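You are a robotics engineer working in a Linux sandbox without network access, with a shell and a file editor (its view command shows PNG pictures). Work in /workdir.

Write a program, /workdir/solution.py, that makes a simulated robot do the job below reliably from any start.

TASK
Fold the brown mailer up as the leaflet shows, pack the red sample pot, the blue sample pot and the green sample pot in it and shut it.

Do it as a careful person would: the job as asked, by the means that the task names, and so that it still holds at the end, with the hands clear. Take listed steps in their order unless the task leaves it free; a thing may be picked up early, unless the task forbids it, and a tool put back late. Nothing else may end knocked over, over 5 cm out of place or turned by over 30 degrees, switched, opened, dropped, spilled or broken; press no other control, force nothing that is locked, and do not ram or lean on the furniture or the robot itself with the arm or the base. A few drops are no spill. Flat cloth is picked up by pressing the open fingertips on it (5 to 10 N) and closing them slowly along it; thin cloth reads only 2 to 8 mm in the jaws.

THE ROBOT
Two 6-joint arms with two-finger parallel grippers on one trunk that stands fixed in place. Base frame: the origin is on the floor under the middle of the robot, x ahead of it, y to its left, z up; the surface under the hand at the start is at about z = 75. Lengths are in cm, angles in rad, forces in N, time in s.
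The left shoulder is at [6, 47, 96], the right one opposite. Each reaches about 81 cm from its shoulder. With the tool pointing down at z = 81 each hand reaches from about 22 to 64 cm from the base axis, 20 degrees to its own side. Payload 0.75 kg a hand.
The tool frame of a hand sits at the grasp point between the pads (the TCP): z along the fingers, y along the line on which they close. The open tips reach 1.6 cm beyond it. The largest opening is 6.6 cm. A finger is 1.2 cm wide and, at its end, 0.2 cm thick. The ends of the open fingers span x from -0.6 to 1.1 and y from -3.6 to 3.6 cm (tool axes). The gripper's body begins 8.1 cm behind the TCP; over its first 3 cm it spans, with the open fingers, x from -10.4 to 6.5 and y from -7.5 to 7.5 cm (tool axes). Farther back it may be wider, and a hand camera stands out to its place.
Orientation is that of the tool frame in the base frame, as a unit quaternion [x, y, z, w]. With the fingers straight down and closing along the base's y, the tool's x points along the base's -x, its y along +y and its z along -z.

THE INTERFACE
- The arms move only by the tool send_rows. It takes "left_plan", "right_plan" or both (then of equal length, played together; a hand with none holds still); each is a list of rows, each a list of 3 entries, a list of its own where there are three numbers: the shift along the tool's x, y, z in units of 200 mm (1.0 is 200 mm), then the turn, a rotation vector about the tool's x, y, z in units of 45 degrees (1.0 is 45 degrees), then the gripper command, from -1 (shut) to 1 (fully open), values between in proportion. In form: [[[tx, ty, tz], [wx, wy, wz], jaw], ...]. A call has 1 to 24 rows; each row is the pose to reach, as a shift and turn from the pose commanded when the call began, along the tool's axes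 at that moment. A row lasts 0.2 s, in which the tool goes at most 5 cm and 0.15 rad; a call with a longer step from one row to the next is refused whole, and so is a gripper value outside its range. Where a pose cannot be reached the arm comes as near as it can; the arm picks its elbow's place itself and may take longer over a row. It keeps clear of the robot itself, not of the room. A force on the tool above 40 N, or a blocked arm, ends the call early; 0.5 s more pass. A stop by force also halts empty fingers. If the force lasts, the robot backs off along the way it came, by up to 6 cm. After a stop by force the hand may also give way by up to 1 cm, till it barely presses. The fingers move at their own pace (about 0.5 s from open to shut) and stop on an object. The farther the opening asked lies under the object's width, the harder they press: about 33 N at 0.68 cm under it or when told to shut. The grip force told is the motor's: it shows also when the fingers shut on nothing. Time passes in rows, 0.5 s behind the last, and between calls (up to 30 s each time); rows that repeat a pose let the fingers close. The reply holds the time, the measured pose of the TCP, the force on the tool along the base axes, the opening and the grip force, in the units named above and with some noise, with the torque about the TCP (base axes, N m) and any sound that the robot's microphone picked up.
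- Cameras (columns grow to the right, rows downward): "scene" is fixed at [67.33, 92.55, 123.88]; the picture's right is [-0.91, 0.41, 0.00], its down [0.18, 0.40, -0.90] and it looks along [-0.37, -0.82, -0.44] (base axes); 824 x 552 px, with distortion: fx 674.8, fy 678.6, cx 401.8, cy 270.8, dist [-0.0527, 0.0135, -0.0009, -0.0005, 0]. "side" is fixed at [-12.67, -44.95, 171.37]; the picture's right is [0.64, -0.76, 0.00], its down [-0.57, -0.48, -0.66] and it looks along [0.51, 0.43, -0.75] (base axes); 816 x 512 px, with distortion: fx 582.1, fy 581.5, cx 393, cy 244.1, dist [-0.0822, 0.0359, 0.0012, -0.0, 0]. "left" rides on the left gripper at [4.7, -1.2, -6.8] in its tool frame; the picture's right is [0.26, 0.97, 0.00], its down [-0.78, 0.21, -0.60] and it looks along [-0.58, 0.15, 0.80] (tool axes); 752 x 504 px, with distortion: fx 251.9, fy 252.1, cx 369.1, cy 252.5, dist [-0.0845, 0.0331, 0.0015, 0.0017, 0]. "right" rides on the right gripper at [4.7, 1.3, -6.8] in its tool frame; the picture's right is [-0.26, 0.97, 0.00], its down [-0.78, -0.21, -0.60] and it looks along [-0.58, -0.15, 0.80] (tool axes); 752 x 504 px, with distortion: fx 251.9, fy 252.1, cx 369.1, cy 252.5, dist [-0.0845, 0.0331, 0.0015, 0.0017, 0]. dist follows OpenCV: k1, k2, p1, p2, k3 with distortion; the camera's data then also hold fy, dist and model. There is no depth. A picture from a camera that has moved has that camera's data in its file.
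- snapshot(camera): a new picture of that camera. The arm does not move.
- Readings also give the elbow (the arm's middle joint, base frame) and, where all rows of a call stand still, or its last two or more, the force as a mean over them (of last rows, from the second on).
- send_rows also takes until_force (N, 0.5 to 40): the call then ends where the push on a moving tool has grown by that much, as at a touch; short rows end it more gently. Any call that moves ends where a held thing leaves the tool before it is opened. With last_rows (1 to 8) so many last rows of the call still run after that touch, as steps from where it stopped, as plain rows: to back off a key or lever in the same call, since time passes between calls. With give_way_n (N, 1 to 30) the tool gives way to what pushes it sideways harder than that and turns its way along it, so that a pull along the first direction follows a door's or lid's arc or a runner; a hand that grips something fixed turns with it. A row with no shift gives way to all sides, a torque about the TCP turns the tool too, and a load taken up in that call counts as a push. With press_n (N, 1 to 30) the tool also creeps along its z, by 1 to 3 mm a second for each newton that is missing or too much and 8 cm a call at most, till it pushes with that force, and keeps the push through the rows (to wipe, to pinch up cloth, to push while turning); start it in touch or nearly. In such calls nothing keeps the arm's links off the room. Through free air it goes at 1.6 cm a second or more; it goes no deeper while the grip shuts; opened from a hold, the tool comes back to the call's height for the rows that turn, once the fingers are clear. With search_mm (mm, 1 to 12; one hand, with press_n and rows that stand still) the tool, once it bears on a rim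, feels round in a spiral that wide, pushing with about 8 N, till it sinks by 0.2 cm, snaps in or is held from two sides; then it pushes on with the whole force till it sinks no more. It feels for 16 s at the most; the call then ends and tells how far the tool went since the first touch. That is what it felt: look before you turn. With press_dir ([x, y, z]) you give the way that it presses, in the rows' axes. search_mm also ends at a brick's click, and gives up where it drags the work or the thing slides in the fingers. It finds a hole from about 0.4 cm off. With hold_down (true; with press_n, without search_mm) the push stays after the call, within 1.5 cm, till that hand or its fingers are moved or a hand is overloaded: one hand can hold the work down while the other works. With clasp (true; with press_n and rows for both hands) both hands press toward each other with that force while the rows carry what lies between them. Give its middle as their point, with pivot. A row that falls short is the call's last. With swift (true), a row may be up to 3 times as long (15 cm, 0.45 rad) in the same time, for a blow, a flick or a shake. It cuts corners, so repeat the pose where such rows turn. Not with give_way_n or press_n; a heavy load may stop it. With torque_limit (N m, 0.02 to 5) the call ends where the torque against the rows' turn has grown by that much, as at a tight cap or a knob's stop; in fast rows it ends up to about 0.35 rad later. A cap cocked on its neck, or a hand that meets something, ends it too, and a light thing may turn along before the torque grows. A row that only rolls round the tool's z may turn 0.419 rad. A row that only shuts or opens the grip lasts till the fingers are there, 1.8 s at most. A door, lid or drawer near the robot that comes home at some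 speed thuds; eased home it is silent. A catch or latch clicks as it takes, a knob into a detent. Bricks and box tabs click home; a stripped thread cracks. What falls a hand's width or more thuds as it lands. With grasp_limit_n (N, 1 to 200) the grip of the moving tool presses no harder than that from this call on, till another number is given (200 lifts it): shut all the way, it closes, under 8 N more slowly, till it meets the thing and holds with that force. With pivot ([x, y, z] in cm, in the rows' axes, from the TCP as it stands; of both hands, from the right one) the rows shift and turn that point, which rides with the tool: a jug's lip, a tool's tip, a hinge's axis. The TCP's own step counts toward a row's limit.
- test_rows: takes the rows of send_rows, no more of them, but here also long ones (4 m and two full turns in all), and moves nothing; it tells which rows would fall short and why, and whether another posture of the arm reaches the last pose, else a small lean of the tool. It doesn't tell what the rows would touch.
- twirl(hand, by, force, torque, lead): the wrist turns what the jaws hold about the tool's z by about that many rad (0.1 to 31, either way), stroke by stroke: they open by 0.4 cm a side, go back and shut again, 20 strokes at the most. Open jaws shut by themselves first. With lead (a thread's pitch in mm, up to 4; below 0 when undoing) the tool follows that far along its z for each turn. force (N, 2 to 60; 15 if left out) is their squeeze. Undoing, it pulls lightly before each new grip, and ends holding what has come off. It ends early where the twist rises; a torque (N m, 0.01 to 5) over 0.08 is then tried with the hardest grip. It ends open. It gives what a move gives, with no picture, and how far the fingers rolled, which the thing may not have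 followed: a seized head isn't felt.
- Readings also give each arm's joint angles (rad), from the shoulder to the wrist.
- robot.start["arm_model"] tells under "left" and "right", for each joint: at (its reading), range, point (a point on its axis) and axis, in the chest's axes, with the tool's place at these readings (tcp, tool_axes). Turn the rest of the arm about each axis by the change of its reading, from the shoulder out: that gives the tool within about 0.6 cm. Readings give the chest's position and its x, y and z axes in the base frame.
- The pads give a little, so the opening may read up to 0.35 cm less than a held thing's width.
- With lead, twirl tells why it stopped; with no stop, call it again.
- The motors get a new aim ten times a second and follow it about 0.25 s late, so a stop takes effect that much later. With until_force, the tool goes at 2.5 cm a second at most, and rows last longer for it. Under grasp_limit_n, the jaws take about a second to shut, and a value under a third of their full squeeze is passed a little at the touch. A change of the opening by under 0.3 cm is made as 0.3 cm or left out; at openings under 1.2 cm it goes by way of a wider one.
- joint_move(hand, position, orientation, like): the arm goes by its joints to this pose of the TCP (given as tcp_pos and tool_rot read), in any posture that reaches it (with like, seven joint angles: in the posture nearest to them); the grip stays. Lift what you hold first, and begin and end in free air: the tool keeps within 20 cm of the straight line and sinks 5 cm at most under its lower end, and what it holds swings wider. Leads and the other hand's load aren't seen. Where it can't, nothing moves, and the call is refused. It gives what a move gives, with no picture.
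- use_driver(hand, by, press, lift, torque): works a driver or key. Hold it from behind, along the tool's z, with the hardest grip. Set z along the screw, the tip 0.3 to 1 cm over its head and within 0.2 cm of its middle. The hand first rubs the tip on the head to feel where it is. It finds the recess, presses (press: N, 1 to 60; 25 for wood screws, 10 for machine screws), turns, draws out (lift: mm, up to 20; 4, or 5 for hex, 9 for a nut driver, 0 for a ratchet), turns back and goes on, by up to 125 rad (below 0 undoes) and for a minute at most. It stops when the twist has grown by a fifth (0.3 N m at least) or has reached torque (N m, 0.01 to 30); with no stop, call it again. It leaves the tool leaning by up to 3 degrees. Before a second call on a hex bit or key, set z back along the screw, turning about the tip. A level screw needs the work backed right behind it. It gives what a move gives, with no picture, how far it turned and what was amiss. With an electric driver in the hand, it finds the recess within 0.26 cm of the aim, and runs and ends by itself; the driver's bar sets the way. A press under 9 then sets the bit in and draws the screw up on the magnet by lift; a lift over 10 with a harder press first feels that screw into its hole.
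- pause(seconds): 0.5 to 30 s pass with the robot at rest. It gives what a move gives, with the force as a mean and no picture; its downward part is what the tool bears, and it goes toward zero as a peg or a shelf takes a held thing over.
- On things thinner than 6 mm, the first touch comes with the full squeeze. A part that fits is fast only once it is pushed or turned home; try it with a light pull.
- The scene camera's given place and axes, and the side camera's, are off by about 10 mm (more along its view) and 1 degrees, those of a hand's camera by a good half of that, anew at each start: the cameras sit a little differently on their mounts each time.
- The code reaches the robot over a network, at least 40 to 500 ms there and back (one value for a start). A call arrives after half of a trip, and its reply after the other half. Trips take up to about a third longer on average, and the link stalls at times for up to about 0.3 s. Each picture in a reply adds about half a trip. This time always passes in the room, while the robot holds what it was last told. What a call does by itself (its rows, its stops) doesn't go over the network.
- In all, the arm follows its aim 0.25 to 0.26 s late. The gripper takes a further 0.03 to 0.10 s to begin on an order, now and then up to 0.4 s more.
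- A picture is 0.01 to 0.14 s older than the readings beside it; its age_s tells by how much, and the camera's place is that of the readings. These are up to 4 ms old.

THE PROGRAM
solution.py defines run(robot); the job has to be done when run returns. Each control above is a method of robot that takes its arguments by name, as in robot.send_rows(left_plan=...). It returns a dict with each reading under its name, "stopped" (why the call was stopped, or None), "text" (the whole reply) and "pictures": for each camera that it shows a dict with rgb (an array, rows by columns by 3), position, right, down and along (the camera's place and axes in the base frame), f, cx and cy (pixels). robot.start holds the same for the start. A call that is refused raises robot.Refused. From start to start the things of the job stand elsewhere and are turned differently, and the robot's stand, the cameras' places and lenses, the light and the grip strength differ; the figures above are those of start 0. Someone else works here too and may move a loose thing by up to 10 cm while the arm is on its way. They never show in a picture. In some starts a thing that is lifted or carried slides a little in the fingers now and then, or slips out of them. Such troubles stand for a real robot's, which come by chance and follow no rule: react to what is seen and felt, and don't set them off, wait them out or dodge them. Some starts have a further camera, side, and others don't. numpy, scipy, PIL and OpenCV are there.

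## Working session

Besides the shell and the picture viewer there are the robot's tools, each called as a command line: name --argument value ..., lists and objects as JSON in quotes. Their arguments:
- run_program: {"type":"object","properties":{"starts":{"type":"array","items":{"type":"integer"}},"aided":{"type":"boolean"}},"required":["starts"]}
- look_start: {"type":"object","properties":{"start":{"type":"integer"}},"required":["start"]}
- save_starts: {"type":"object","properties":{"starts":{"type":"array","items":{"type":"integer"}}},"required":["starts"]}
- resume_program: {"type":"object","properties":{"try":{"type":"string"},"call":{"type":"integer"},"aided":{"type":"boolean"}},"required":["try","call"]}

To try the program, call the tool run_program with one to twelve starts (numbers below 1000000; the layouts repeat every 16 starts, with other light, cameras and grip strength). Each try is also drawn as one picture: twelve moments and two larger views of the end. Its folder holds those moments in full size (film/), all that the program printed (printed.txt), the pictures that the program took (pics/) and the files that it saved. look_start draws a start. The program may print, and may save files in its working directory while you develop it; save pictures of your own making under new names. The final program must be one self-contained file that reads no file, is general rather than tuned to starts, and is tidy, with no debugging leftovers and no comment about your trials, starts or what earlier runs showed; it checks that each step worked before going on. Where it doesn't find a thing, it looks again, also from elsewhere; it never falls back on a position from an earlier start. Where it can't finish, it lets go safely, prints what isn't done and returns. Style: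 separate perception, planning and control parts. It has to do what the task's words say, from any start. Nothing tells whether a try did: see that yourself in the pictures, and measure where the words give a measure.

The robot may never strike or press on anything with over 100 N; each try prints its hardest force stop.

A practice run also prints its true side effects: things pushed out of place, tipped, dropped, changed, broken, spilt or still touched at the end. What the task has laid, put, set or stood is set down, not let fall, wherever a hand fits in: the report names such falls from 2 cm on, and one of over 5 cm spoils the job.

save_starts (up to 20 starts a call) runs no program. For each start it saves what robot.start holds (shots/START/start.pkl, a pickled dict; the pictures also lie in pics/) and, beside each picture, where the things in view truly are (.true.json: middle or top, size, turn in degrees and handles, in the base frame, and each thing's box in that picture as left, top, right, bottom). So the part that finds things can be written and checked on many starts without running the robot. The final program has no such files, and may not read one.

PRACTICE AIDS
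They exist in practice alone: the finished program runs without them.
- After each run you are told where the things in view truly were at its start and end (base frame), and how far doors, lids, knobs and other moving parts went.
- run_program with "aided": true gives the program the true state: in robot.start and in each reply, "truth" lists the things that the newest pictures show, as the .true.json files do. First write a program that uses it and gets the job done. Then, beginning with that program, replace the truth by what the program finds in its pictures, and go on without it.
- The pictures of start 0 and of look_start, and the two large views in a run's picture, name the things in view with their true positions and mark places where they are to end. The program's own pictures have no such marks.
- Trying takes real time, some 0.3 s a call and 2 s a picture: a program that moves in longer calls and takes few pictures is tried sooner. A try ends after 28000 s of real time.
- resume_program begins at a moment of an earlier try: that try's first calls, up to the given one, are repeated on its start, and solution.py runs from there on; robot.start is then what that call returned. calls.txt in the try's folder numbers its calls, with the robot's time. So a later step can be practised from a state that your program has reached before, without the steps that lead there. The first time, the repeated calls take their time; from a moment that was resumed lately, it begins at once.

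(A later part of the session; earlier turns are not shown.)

```bash
cd /workdir; wc -l src/*.py; cat dev/ed.py
```

```text
   145 src/a_base.py
   242 src/b_model.py
   451 src/c_see.py
   666 src/d_plan.py
   245 src/e_move.py
   664 src/f_job.py
  2413 total
"""tiny edit helpers for the src files"""
import glob
def find(t):
    c=[(p,open(p).read()) for p in sorted(glob.glob('/workdir/src/*.py'))]; c=[(p,s) for p,s in c if t in s]
    assert len(c)==1 and c[0][1].count(t)==1,(t,[(p,s.count(t)) for p,s in c]); return c[0]
def rep(a,b):
    p,s=find(a); open(p,'w').write(s.replace(a,b))
def span(s,head):
    i=s.index(head); i=s.rfind('\n',0,i)+1; ind=len(s[i:])-len(s[i:].lstrip(' ')); j=s.index('\n',i)+1; end=j
    while j<len(s):
        k=s.find('\n',j); k=len(s) if k<0 else k+1; l=s[j:k]
        if l.strip():
            if len(l)-len(l.lstrip(' '))<=ind: break
            end=k
        j=k
    return i,end
def fn(head,new):
    """replaces the def that starts with head"""
    p,s=find(head); i,j=span(s,head); open(p,'w').write(s[:i]+new.strip('\n')+'\n'+s[j:])
def drop(head):
    p,s=find(head); i,j=span(s,head); open(p,'w').write(s[:i]+s[j:].lstrip('\n'))
def after(head,new):
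    p,s=find(head); i,j=span(s,head); gap='\n' if new.strip('\n').startswith(' ') else '\n\n'; open(p,'w').write(s[:j]+gap+new.strip('\n')+'\n'+s[j:])
def show(*heads):
    for head in heads: p,s=find(head); i,j=span(s,head); print(s[i:j])
```

```bash
cd /workdir; cat src/f_job.py
```

```text
# ======================================================================================
# The job
# ======================================================================================

class Job:
    PARKING = {"left": (27, 46, 99), "right": (27, -20, 101)}

    def __init__(self, robot):
        self.link = Link(robot)
        self.hands = {name: Hand(self.link, name) for name in HANDS}
        self.left, self.right = self.hands.values()
        self.room, self.holder, self.held_at, self.shapes = Room(self.hands), None, None, [{}]

    @property
    def mailer(self):
        return self.room.mailer

    def hand_on(self, side):
        return self.hands[SIDE_NAMES[side]]

    def steps(self):
        steps = [("find the mailer", self.calibrate), ("find the pots", self.find_pots)]
        steps += [(f"raise the {wall} wall", partial(self.raise_wall, end)) for end, wall in END_NAMES.items()]
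        for side in (-1, 1):
            steps += [(f"fold the {ear_name(end, side)} in", partial(self.fold_ear, end, side)) for end in END_NAMES]
            steps += [(f"fold and lock the {SIDE_NAMES[side]} wall", partial(self.lock_side, side))]
        steps += [(f"pack the {colour} pot", partial(self.pack, colour)) for colour in COLOURS]
        return steps + [("fold the tuck flap and the wings", self.fold_flaps), ("shut the lid", self.shut)]

    def attempt(self, step, tries=4):
        """Does a step, and after a trouble clears the hands, looks anew and tries again."""
        for count in range(tries):
            try:
                if count and self.room.board is not None:
                    self.look(self.left)
                    self.find_pots()
                step()
                return True
            except Trouble as trouble:
                print(f"Trouble: {trouble}.")
                self.clear_hands()
        return False

    # ---- getting about

    def travel(self, hand, q, width=OPEN):
        if abs(hand.way.width - width) > 0.05:
            hand.change(width=width, rest=2)
        for posture in self.room.route(hand, q, width):
            for leg in straight_legs(hand.arm, hand.q, posture):
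                hand.jump(leg)

    def begin(self, hand, *paths):
        """Brings the hand to the start of the first of these paths for which there is room; gives that path."""
        others, best = self.room.other(hand).balls(), (None, -0.2, None)
        for ways in paths:
            q, margin = self.room.best_posture(hand, ways, others)
            if margin > best[1]:
                best = (q, margin + 0.3, ways)
            if margin > 0.6:
                break
        q, _, ways = best
        if q is None:
            raise Trouble(f"the {hand.name} arm has no room for its path")
        self.travel(hand, q, ways[0].width)
        hand.trim()
        return ways

    def reach(self, hand, *paths):
        """Brings the hand exactly to the second way of one of these paths; gives the rest of that path."""
        ways = self.begin(hand, *paths)
        hand.follow(ways[1:2], step=1.0)
        hand.settle()
        return ways[2:]

    def park(self, hand):
        q = hand.posture(pose(leaning(0, 0), self.PARKING[hand.name]), np.array([0, 0, 2, 0, 1, 0]))
        if np.abs(q - hand.q).max() > 0.05:
            self.travel(hand, q)

    def let_go(self, hand, distance=6.0):
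        """Eases off, opens the fingers and draws them straight back."""
        hand.follow([Way(hand.tip(), hand.way.width)])
        hand.change(width=max(min(hand.width() + 3.3, OPEN), hand.way.width), rest=3)
        if hand is self.holder:
            self.holder = None
        hand.draw_back(distance)

    def clear_hands(self):
        """Sets the mailer down, lets go of it and takes both hands away, as far as that can be done."""
        if self.mailer is None:
            return
        for hand in sorted(self.hands.values(), key=lambda hand: hand is self.holder):
            if hand is self.holder:
                with suppress(Trouble):
                    self.carry(self.room.resting_place(self.mailer.place))
            if self.room.free_gap(hand, hand.width())(hand.joints()) < 1.5:
                try:
                    self.let_go(hand)
                except Trouble:
                    with suppress(Trouble):
                        hand.shift(6 * UP)
        self.holder, self.room.mailer = None, self.mailer.placed(set_down(self.mailer.place))
        for hand in self.hands.values():
            with suppress(Trouble):
                self.park(hand)

    # ---- finding things

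    def view(self, hand):
        view = self.link.view(hand.name)
        view.camera = hand.tip() @ hand.mount
        return view.hide(self.room.blinds(hand, hand.balls()))

    def view_from(self, hand, points, azimuths, leans, distances, attempt=0):
        """A picture of the points from the nearest fit viewpoint, or from a later one on a new attempt."""
        options = self.room.viewpoints(hand, points, azimuths, leans, distances, 32)
        if not options:
            raise Trouble(f"the {hand.name} hand finds no viewpoint")
        options.sort(key=lambda option: np.abs(option[1] - hand.q).sum() - 15 * option[0])
        self.travel(hand, options[min(8 * attempt, len(options) - 1)][1])
        self.link.wait(0.5)
        return self.view(hand)

    def find_blank(self):
        """Finds the flat blank roughly, in any camera."""
        for camera in ("scene", *HANDS, "scene"):
            view = self.link.view(camera).hide(np.vstack([hand.balls()[FINGER_BALLS:] for hand in self.hands.values()
                                                          if hand.name != camera]))
            guess = search_mailer(view, Mailer(on_table(38, 15, 0)), span=28, turn=180, step=2.0)
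            fit = fit_mailer([view], guess, camera_slack=sigmas_of(1, 2))
            if fit.match > 0.85 and fit.edges > 80:
                self.room.mailer = fit.mailer
                return
        raise Trouble("the mailer is not in sight")

    def calibrate(self):
        """Finds the cameras' mounts and the joints' offsets, with the flat blank as a target."""
        self.find_blank()
        for hand in self.hands.values():
            mount = find_mount(self.view(hand), hand.mount, hand.width())
            self.park(hand)
            mount = find_mount(self.view(hand), hand.mount, hand.width()) if mount is None else mount
            if mount is None:
                raise Trouble(f"the {hand.name} camera does not show its fingers")
            hand.mount = mount
        shots = [shot for hand in (self.right, self.left) for shot in self.shoot_blank(hand)]
        offsets, place, misfits = fit_offsets({n: h.arm for n, h in self.hands.items()}, shots, self.mailer.place)
        if misfits.max() > 2.5:
            raise Trouble("the pictures of the blank do not agree")
        for name, hand in self.hands.items():
            hand.calibrate(offsets[name])
        self.room.mailer = Mailer(place)
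        corner = at_height(66 * np.transpose(cos_sin(np.arange(30, 61, 3))), TAPS_HEIGHT)
        self.room.cooler = find_cooler(self.view_from(self.left, corner, (-15, 35), (50, 70), (28, 34)))

    def shoot_blank(self, hand):
        target, shots = self.mailer.point(4, 0, 0), []
        azimuths = (-150, 50) if hand is self.left else (0, 130)
        options = self.room.viewpoints(hand, self.mailer.points()[::20], azimuths, (0, 50), (26, 34), 80)
        for q in telling_postures(hand, [q for _, q in options], target, 9):
            self.travel(hand, q)
            self.link.wait(0.5)
            camera = locate_camera(self.view(hand), self.mailer)
            if camera is not None:
                shots.append((hand.name, hand.readings(), camera @ inverse(hand.mount)))
            if len(shots) == 5:
                self.park(hand)
                return shots
        raise Trouble(f"the {hand.name} camera does not see the blank well")

    def spot_pot(self, view, colour, near, half):
        """Notes where a pot stands, if the picture shows it."""
        found = find_pot(view, colour, near, near[2], half)
        found = None if found is None else find_pot(view, colour, found, self.room.pot_top(found)[2], 4)
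        if found is not None:
            self.room.pots[colour] = found
        return found is not None

    def find_pots(self):
        """Finds the pots that are not yet packed and the board that they stand on."""
        wanted = [colour for colour in COLOURS if not self.room.packed(colour)]
        if not wanted:
            return
        known = [self.room.pots[colour] for colour in wanted if colour in self.room.pots]
        target = np.mean(known, 0) if known else np.array([37.0, -12.0, TABLE + BOARD + POT_HEIGHT])
        around, missing = at_height(14 * np.transpose(cos_sin(np.arange(0, 360, 15))), 0), set(wanted)
        for attempt in range(5):
            view = self.view_from(self.right, target + around, (-30, 110), (0, 15), (26, 34), attempt)
            seen = [colour for colour in wanted if self.spot_pot(view, colour, target, 28)]
            missing -= set(seen)
            if seen:
                target = np.mean([self.room.pots[colour] for colour in seen], 0)
                board = find_board(view, [self.room.pots[colour] for colour in seen])
                self.room.board = self.room.board if board is None else board
            if not missing and self.room.board is not None:
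                for colour in seen:
                    self.spot_pot(view, colour, self.room.pots[colour], 4)
                return self.park(self.right)
        raise Trouble("the pots are not all in sight")

    def expect(self, *shapes):
        """Notes the shapes that the next look may find, the likeliest first."""
        self.shapes = list(shapes)

    def look(self, hand, azimuths=(-150, -30), leans=(10, 40)):
        """Measures where the mailer stands and how far the creases in question are folded."""
        self.room.mailer, turn = self.mailer.folded(self.shapes[0]), heading_of(self.mailer.place)
        hinges = {name: 4 for name, angle in self.mailer.angles.items() if 15 < angle < 80 or name in END_NAMES.values()}
        hinges |= {name: 15 for shape in self.shapes for name in shape}
        telling = [self.mailer.points([name])[::5] for name in self.shapes[0]]
        points = np.vstack([self.mailer.points()[::20], *telling])
        for attempt in range(4):
            view = self.view_from(hand, points, np.add(azimuths, turn), leans, (27, 34), attempt)
            fit = recognise(view, [self.mailer.folded(shape) for shape in self.shapes], hinges,
                            HELD if self.holder else STANDING)
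            if fit.match > 0.95 and fit.edges > 50:
                self.room.mailer, self.shapes = fit.mailer, [{}]
                return
        raise Trouble("the mailer does not look as it should")

    def look_from(self, side):
        self.look(self.hand_on(side), (-70 * side, -20 * side), (25, 55))

    # ---- the front and back walls

    def drag(self, goal):
        """Slides the flat blank toward a place under the left hand's open fingertips."""
        hand, places = self.left, self.room.drag_leg(goal)
        path = self.room.drag_path(hand, places)
        self.begin(hand, [Way(shifted(path[0], 4 * UP)), *map(Way, path)])
        hand.shift(-3 * UP)
        hand.touch_down(1.0, 2)
        sunk = UP * (hand.way.pose[2, 3] - path[0][2, 3])
        self.room.mailer = self.mailer.placed(places[-1])
        hand.rub([hand.way] * 4 + dragging([shifted(T, sunk) for T in path]), 6)
        hand.rub(subdivide(hand.way, [Way(shifted(hand.way.pose, hand.error() * [1, 1, 0]))], 0.5, 1), 6)
        hand.let_up()

    def tow(self, goal):
        """Slides the mailer to a place by its upright lid."""
        hand, places = self.left, self.room.slide_route(goal)
        holds = [lid_hold(1, lean) for lean in (75, 65, 85)]
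        ways = self.reach(hand, *([*placed(self.upright_lid(), hold), *(Way(place @ hold[-1].pose, 0.0) for place in places),
                                   *placed(goal, hold[:1])] for hold in holds))
        if hand.grip() < 0.1:
            raise Trouble("the fingers missed the lid")
        self.room.mailer = self.mailer.placed(goal).folded({"back": 88})
        hand.follow([Way(shifted(way.pose, 0.3 * UP), 0.0) for way in ways[:-1]], step=0.8, turn=0.04)
        hand.settle(0.2)
        hand.shift(-0.3 * UP)
        self.let_go(hand, 8.5)

    def slide(self, liked, work):
        """Slides the mailer till it lies where the work has room; gives the hold for that work."""
        for count in range(12):
            goal, hold = self.room.choose_place(liked, self.mailer.angles, work, staying=0.3 + 0.12 * count)
            if max(apart(goal, self.mailer.place)) < 0.05:
                return hold
            (self.tow if self.mailer.angles["back"] > 60 else self.drag)(goal)
            self.look(self.left)
        raise Trouble("the mailer does not slide to its place")

    def pin(self, hold):
        ways = self.begin(self.right, placed(self.mailer.place, hold))
        self.right.follow([Way(shifted(ways[-1].pose, UP))])
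        self.right.touch_down(1.0, 20)

    def lift_ear(self, end):
        """Lifts a flat left ear by its edge and holds it till it stays half up."""
        hand, outward, ear = self.left, self.mailer.direction(0, 1, 0), ear_name(end, 1)
        arc = placed(self.mailer.place, [ear_lift(end, angle) for angle in range(0, 96, 5)])
        start = shifted(arc[0].pose, 0.8 * outward)
        self.begin(hand, [Way(shifted(start, 4 * UP)), *arc])
        self.expect({ear: 50}, {ear: 25}, {ear: 0})
        hand.follow([Way(shifted(start, UP))])
        hand.touch_down(1.0, 0.5)
        hand.shift(-0.9 * outward, step=0.1, push=arc[0].push - 0.3 * UP)
        met = hand.tip()[:3, 3] - arc[0].pose[:3, 3]
        arc = [way._replace(pose=shifted(way.pose, met)) for way in arc]
        hand.follow(arc, step=0.4)
        self.link.wait(6)
        hand.follow(eased(arc[15:9:-1]))
        hand.shift(2 * outward)
        hand.shift(6 * UP)
        self.look(hand)

    def swing_wall(self, end):
        hand, wall, ear, twin = self.left, END_NAMES[end], ear_name(end, 1), ear_name(end, -1)
        place, angles = self.mailer.place, self.mailer.angles
        swing, back = (placed(place, ways) for ways in (wall_swing(end, angles[wall]), wall_return(end)))
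        grasps = [[ear_grasp(end, angles[wall], angles[ear] + off, out, 3) for out in (5, 0)] for off in (0, -6, 6, -11, 11)]
        self.reach(hand, *([*placed(place, grasp), *swing, *back] for grasp in grasps))
        self.expect({wall: 86, ear: 6, twin: -15}, *({wall: a, ear: e, twin: 0} for a in (0, 30, 60) for e in (10, 45)))
        if hand.grip() < 0.12:
            raise Trouble(f"the fingers missed the {ear}")
        hand.follow(swing, step=1.0, turn=0.08)
        self.link.wait(25)
        hand.follow(back[:-2], step=1.0)
< truncated lines 300-353 >
...ove_to(self, spot, side):
        """Sets the mailer down at a spot, with the hand that holds it or else the one on this side."""
        if self.holder and self.room.margin(self.holder, self.carrying(spot), self.holder.q, None) < -0.2:
            hand = self.holder
            self.carry(self.room.resting_place(self.mailer.place))
            self.let_go(hand)
            self.park(hand)
            self.look(self.left)
        if not self.holder:
            self.take_hold(self.hand_on(side), wall_hold(side, 0.8, 40, 180), spot)
        self.carry(spot)
        self.let_go(self.holder)

    def hold_at(self, side, hold, goal, bent):
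        """Has the other hand hold the mailer at a place for work on this side."""
        hand, worker = self.hand_on(-side), self.hand_on(side)
        if self.holder or self.room.best_posture(hand, placed(self.mailer.place, hold))[1] < 0.3:
            self.move_to(self.room.resting_place(goal), side)
            self.room.mailer = self.mailer.folded(lying_flat(self.mailer.angles))
        self.park(worker)
        self.take_hold(hand, hold, goal)
        self.carry(goal)
        self.room.mailer = self.mailer.folded(bent)
        self.check_hold(side)

    def check_hold(self, side):
        """Looks at the held mailer from this side, and puts it right where it has slid in the fingers."""
        for _ in range(3):
            self.look_from(side)
            distance, angle = apart(self.mailer.place, self.held_at)
            if distance < 1.2 and angle < 0.07:
                return
            self.carry(self.held_at)
        raise Trouble("the mailer does not follow the hand that holds it")

    # ---- the side walls

    def tip_up(self, side):
        """Raises this side of the mailer off the table, so that the hand there gets at its ears and under its strip."""
        if self.holder is self.hand_on(-side) and self.mailer.direction(0, side, 0)[2] > 0.12:
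            return
        shape, (tilt, bent) = self.mailer.angles, tipping(side, self.mailer.angles)
        paths = [ear_fold(end, side, shape[wall]) for end, wall in END_NAMES.items()]
        work = Work(self.hand_on(-side), balanced_holds(-side), self.hand_on(side), [*paths, strip_raise(side)])
        place, hold = self.room.choose_place((37, 17, 0), shape | bent, work, tilt)
        self.hold_at(side, hold, place, bent)

    def pinch_flap(self, hand, ways, width):
        """Pushes a flap over and pinches it toward its panel."""
        hand.insist([*ways, *[Way(ways[-1].pose, width)] * 2], self.room.other(hand), 4)

    @staticmethod
    def leave_flap(hand, ways):
        hand.follow(eased(ways[-1:]), rest=2)
        hand.follow(eased(ways[-2:-5:-1]), step=0.5)
        hand.draw_back(5)

    def push_ear(self, end, side):
        """The back wall is kept leaning out a little, so that its ear does not rub on the base."""
        hand, wall, ear = self.hand_on(side), END_NAMES[end], ear_name(end, side)
        angle = min(self.mailer.angles[wall], 84 if end > 0 else 90)
        ways = self.reach(hand, *(placed(self.mailer.place, ear_fold(end, side, angle, lean)) for lean in (64, 60, 56)))
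        self.room.mailer = self.mailer.folded({wall: 88})
        self.expect({ear: 92}, {ear: 60}, {ear: 25})
        self.pinch_flap(hand, ways, 1.2)
        self.link.wait(8)
        self.leave_flap(hand, ways)
        self.check_hold(side)

    def fold_ear(self, end, side):
        ear = ear_name(end, side)
        for _ in range(3):
            if self.mailer.angles[ear] < 80:
                self.tip_up(side)
                self.push_ear(end, side)
        if self.mailer.angles[ear] < 70:
            raise Trouble(f"the {ear} does not stay folded")

    def raise_strip(self, side):
        hand = self.hand_on(side)
        self.tip_up(side)
        ways = self.reach(hand, *(placed(self.mailer.place, strip_raise(side, lean)) for lean in (70, 66, 74)))
        self.expect(*(strip_shape(side, *angles) for angles in ((53, 80), (25, 35), (0, 0))))
        hand.follow(ways, step=1.0)
        self.link.wait(10)
        hand.follow(eased(ways[-2:2:-1]), step=1.0)
        hand.shift(self.mailer.direction(0, 4 * side, 1))
        self.look_from(side)

    def lower_side(self, side):
        """Sets this side down on the table; the right wall leans toward its hand, which is at the end of its reach."""
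        shape = self.mailer.angles | lying_flat(self.mailer.angles)
        work = Work(self.hand_on(-side), aside_holds(-side), self.hand_on(side), [strip_roll(side)])
        tilt = turn_about(np.array([0, -STRIP_HINGE, 0]), [1, 0, 0], 9 if side < 0 else 0)
        place, hold = self.room.choose_place((35, 16, 10) if side < 0 else (38, 16, 0), shape, work, tilt)
        self.hold_at(side, hold, place, {})

    def right_back_wall(self):
        """A back wall that leans outward lifts its ear into the way of the side wall."""
        ways = self.reach(self.right, placed(self.mailer.place, wall_righting(self.mailer.angles["back"])))
        self.right.follow(ways, step=0.6)
        self.room.mailer = self.mailer.folded({"back": 88})

    def latched(self, side):
        """Whether both tabs of this wall have clicked home; the right wall is the first."""
        return self.link.clicks >= (4 if side > 0 else 2)

    def roll_strip(self, side):
        """Rolls the raised strip over, lets its top yield, and draws the inner wall down into its slots."""
        hand, strip = self.hand_on(side), self.mailer.strip(side)
        ways = self.reach(hand, *(placed(self.mailer.place, strip_roll(side, *strip, tilt) + strip_pinch(side))
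                                  for tilt in (27, 20, 35)))
        self.expect(*(strip_shape(side, *angles) for angles in ((90, 270), (52, 162), (53, 84))))
        hand.insist(ways[:-2], self.holder, 4)
        self.link.wait(8)
        hand.insist(ways[-2:], self.holder, 4)
        hand.follow([Way(hand.tip(), 0.0, 2 * UP)], rest=5)
        try:
            hand.squeeze(10)
            for force in (8, 12, 16, 16):
                if not self.latched(side) and apply(inverse(self.mailer.place), hand.tip()[:3, 3])[2] > 1.6:
                    hand.follow([Way(hand.tip(), 0.0, -force * UP)], rest=6)
            hand.follow([Way(hand.tip(), 0.0, -3 * UP)])
        finally:
            hand.squeeze(200, 3.0)
        self.let_go(hand)
        self.look_from(side)

    def press_strip(self, side):
        hand = self.hand_on(side)
        self.reach(hand, *(placed(self.mailer.place, ways) for ways in strip_presses(side)))
        hand.touch_down(1.0, 12)
        for force in (16, 22, 26):
            if not self.latched(side):
                hand.change(push=-force * UP, rest=8)
        hand.let_up()

    def lock_side(self, side):
        """Folds the outer wall up and rolls the inner wall over the ears into its slots."""
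        if self.mailer.strip(side)[0] < 35:
            self.raise_strip(side)
        if self.mailer.strip(side)[0] < 35:
            raise Trouble(f"the {SIDE_NAMES[side]} wall does not stay up")
        self.lower_side(side)
        for _ in range(2):
            if not self.mailer.rolled(side):
                if side < 0 and self.mailer.angles["back"] < 84:
                    self.right_back_wall()
                self.roll_strip(side)
        if not self.mailer.rolled(side):
            raise Trouble(f"the {SIDE_NAMES[side]} wall does not stay rolled in")
        self.room.mailer = self.mailer.folded(strip_shape(side, 90, 270))
        if not self.latched(side):
            self.press_strip(side)
        if not self.latched(side):
            print(f"The {SIDE_NAMES[side]} wall stands, but its tabs were not heard to click.")

    # ---- the pots

    def make_room(self):
        """Leaves the tray standing free where the hands have room to pack and shut it."""
        unheld = [setting_down(pot_release(colour)) for colour in COLOURS]
        work = Work(self.right, [wing_fold(-1)], self.left, [tuck_roll(), wing_fold(1)],
                    [*unheld, shutting(tray_shape() | {"tuck": 72})])
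        liked = (37, max(17, self.room.board[:, 1].max() + 17), 5)
        place, _ = self.room.without(*COLOURS).choose_place(liked, self.mailer.angles, work)
        if self.holder or max(apart(place, self.mailer.place)) > 0.03:
            inside = {colour: apply(inverse(self.mailer.place), self.room.pots.pop(colour))
                      for colour in COLOURS if self.room.packed(colour)}
            self.move_to(place, 1)
            self.park(self.right)
            self.look(self.left)
            self.room.pots |= {colour: self.mailer.point(*pot) for colour, pot in inside.items()}

    def take_pot(self, hand, colour, ways):
        """Looks at the pot from just above it and takes it; False if it stands elsewhere by now."""
        planned = self.room.pots[colour]
        self.travel(hand, self.room.without(colour).best_posture(hand, ways)[0], POT_OPENING)
        hand.trim()
        hand.settle()
        if not self.spot_pot(self.view(hand), colour, planned, 14):
            raise Trouble(f"the {colour} pot is not where it was")
        moved = self.room.pots[colour] - planned
        if np.linalg.norm(moved) > 1.2:
            return False
        hand.follow([Way(shifted(way.pose, moved), way.width) for way in ways[:2]], step=1.0)
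        hand.settle()
        if not 3.2 < hand.grip() < 4.2:
            raise Trouble(f"the fingers missed the {colour} pot")
        return True

    def put_pot(self, hand, colour, release, rise):
        """Carries the held pot over and sets it down; where that fails, puts it back."""
        trail = [hand.way.pose, shifted(hand.way.pose, rise * UP)]
        del self.room.pots[colour]
        try:
            hand.follow([Way(trail[-1], 0.0)], step=1.0)
            route = self.room.pot_route(hand, release)
            hand.follow([Way(T, 0.0) for T in route], step=1.6, turn=0.08)
            trail += route
            if hand.width() < 3.2:
                raise Trouble(f"the {colour} pot slipped out of the fingers")
            hand.settle()
            if hand is self.left and not self.mailer_stays(hand):
                raise Trouble("the mailer has been moved")
            hand.follow([Way(shifted(release, UP), 0.0)], step=1.0)
            hand.settle()
        except Trouble:
            hand.follow([Way(T, 0.0) for T in trail[::-1]], step=1.2, turn=0.08)
            raise
        else:
            hand.shift(-1.15 * UP, step=0.25)
        finally:
            self.room.pots[colour] = self.room.pot_top(hand.tip()[:3, 3])
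            hand.change(width=POT_LOOSE, rest=3)
            hand.shift(7 * UP, step=1.0)

    def mailer_stays(self, hand):
        """Whether the mailer, seen past a held pot, is still where it was."""
        fit = fit_mailer([self.view(hand).hide(np.array([[*hand.tip()[:3, 3], 3.0]]))], self.mailer)
        return fit.match > 0.85 and apart(fit.mailer.place, self.mailer.place)[0] < 0.8

    def pack(self, colour):
        """The left hand packs the pot; one that it cannot reach is first set nearer by the right hand."""
        self.make_room()
        for _ in range(5):
            if self.room.packed(colour):
                return
            hand, ways = self.room.choose_transfer(colour)
            self.park(self.room.other(hand))
            if self.take_pot(hand, colour, ways):
                self.put_pot(hand, colour, ways[-1].pose, 8.0 if hand is self.left else 1.8)
                if not self.spot_pot(self.view(hand), colour, self.room.pots[colour], 8):
                    raise Trouble(f"the {colour} pot is not where it was set down")
        raise Trouble(f"the {colour} pot does not get into the mailer")

    # ---- the lid

    def upright_lid(self):
        return self.mailer.carrying("lid", {"back": 90, "lid": 0})

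    def roll_tuck(self):
        hand = self.left
        ways = self.reach(hand, *(placed(self.upright_lid(), tuck_roll(lean)) for lean in (84, 76, 92)))
        if hand.grip() < 0.1:
            raise Trouble("the fingers missed the tuck flap")
        hand.follow(ways[:-4], step=1.0)
        self.link.wait(10)
        hand.follow(ways[-4:-1], step=1.0)
        self.let_go(hand, 4)
        self.room.mailer = self.mailer.folded({"tuck": 72})

    def fold_wing(self, side):
        """Pinches a wing against the lid and presses the mailer down by it; gives the way back."""
        hand = self.hand_on(side)
        ways = self.reach(hand, *(placed(self.upright_lid(), wing_fold(side, lean)) for lean in (72, 64, 80)))
        self.room.mailer = self.mailer.folded({part_name(side, "wing"): 100})
        self.pinch_flap(hand, ways, 0.9)
        if hand.grip() < 0.4:
            raise Trouble(f"the {part_name(side, 'wing')} is not between the fingers")
        hand.change(push=-8 * UP)
        return ways

    def fold_flaps(self):
        """Folds the tuck flap and the wings; one hand always holds the lid for the other."""
        self.make_room()
        self.expect({"lid": 0})
        self.look(self.left)
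        wings, angles = [part_name(side, "wing") for side in SIDE_NAMES], self.mailer.angles
        self.expect(*({"lid": 0, "tuck": tuck, wings[0]: left, wings[1]: right}
                      for tuck in (72, 0) for left in (100, 0) for right in (100, 0)))
        if angles[wings[1]] > 30:
            self.fold_wing(-1)
        else:
            self.reach(self.right, *(placed(self.upright_lid(), lid_hold(-1, lean)) for lean in (75, 65)))
            if self.right.grip() < 0.1:
                raise Trouble("the fingers missed the lid")
            self.right.change(push=-8 * UP)
        if angles["tuck"] < 55:
            self.roll_tuck()
        left_way = self.fold_wing(1)
        self.let_go(self.right, 9)
        right_way = self.fold_wing(-1)
        self.link.wait(10)
        self.leave_flap(self.left, left_way)
        self.leave_flap(self.right, right_way)
        self.park(self.right)
        self.look_from(1)
        if self.mailer.angles["tuck"] < 55 or min(self.mailer.angles[wing] for wing in wings) < 80:
            raise Trouble("the lid's flaps do not stay folded")

    def shut(self):
        hand, angles = self.left, self.mailer.angles
        ways = self.reach(hand, placed(self.mailer.place, shutting(angles)))
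        self.expect(*({"back": 90, "lid": lid, "tuck": tuck} for lid, tuck in ((90, 90), (70, 95), (45, 72), (20, 72))))
        hand.follow(ways, step=0.5, turn=0.06)
        self.link.wait(25)
        hand.let_up()
        self.look(hand, (-110, -50), (60, 72))
        if self.mailer.angles["lid"] < 83:
            raise Trouble("the lid does not stay shut")
        self.park(hand)


def run(robot):
    job = Job(robot)
    steps = job.steps()
    for index, (_, step) in enumerate(steps):
        if not job.attempt(step):
            print("Not done: " + "; ".join(name for name, _ in steps[index:]) + ".")
            return
    print("The mailer is folded, packed and shut.")
```

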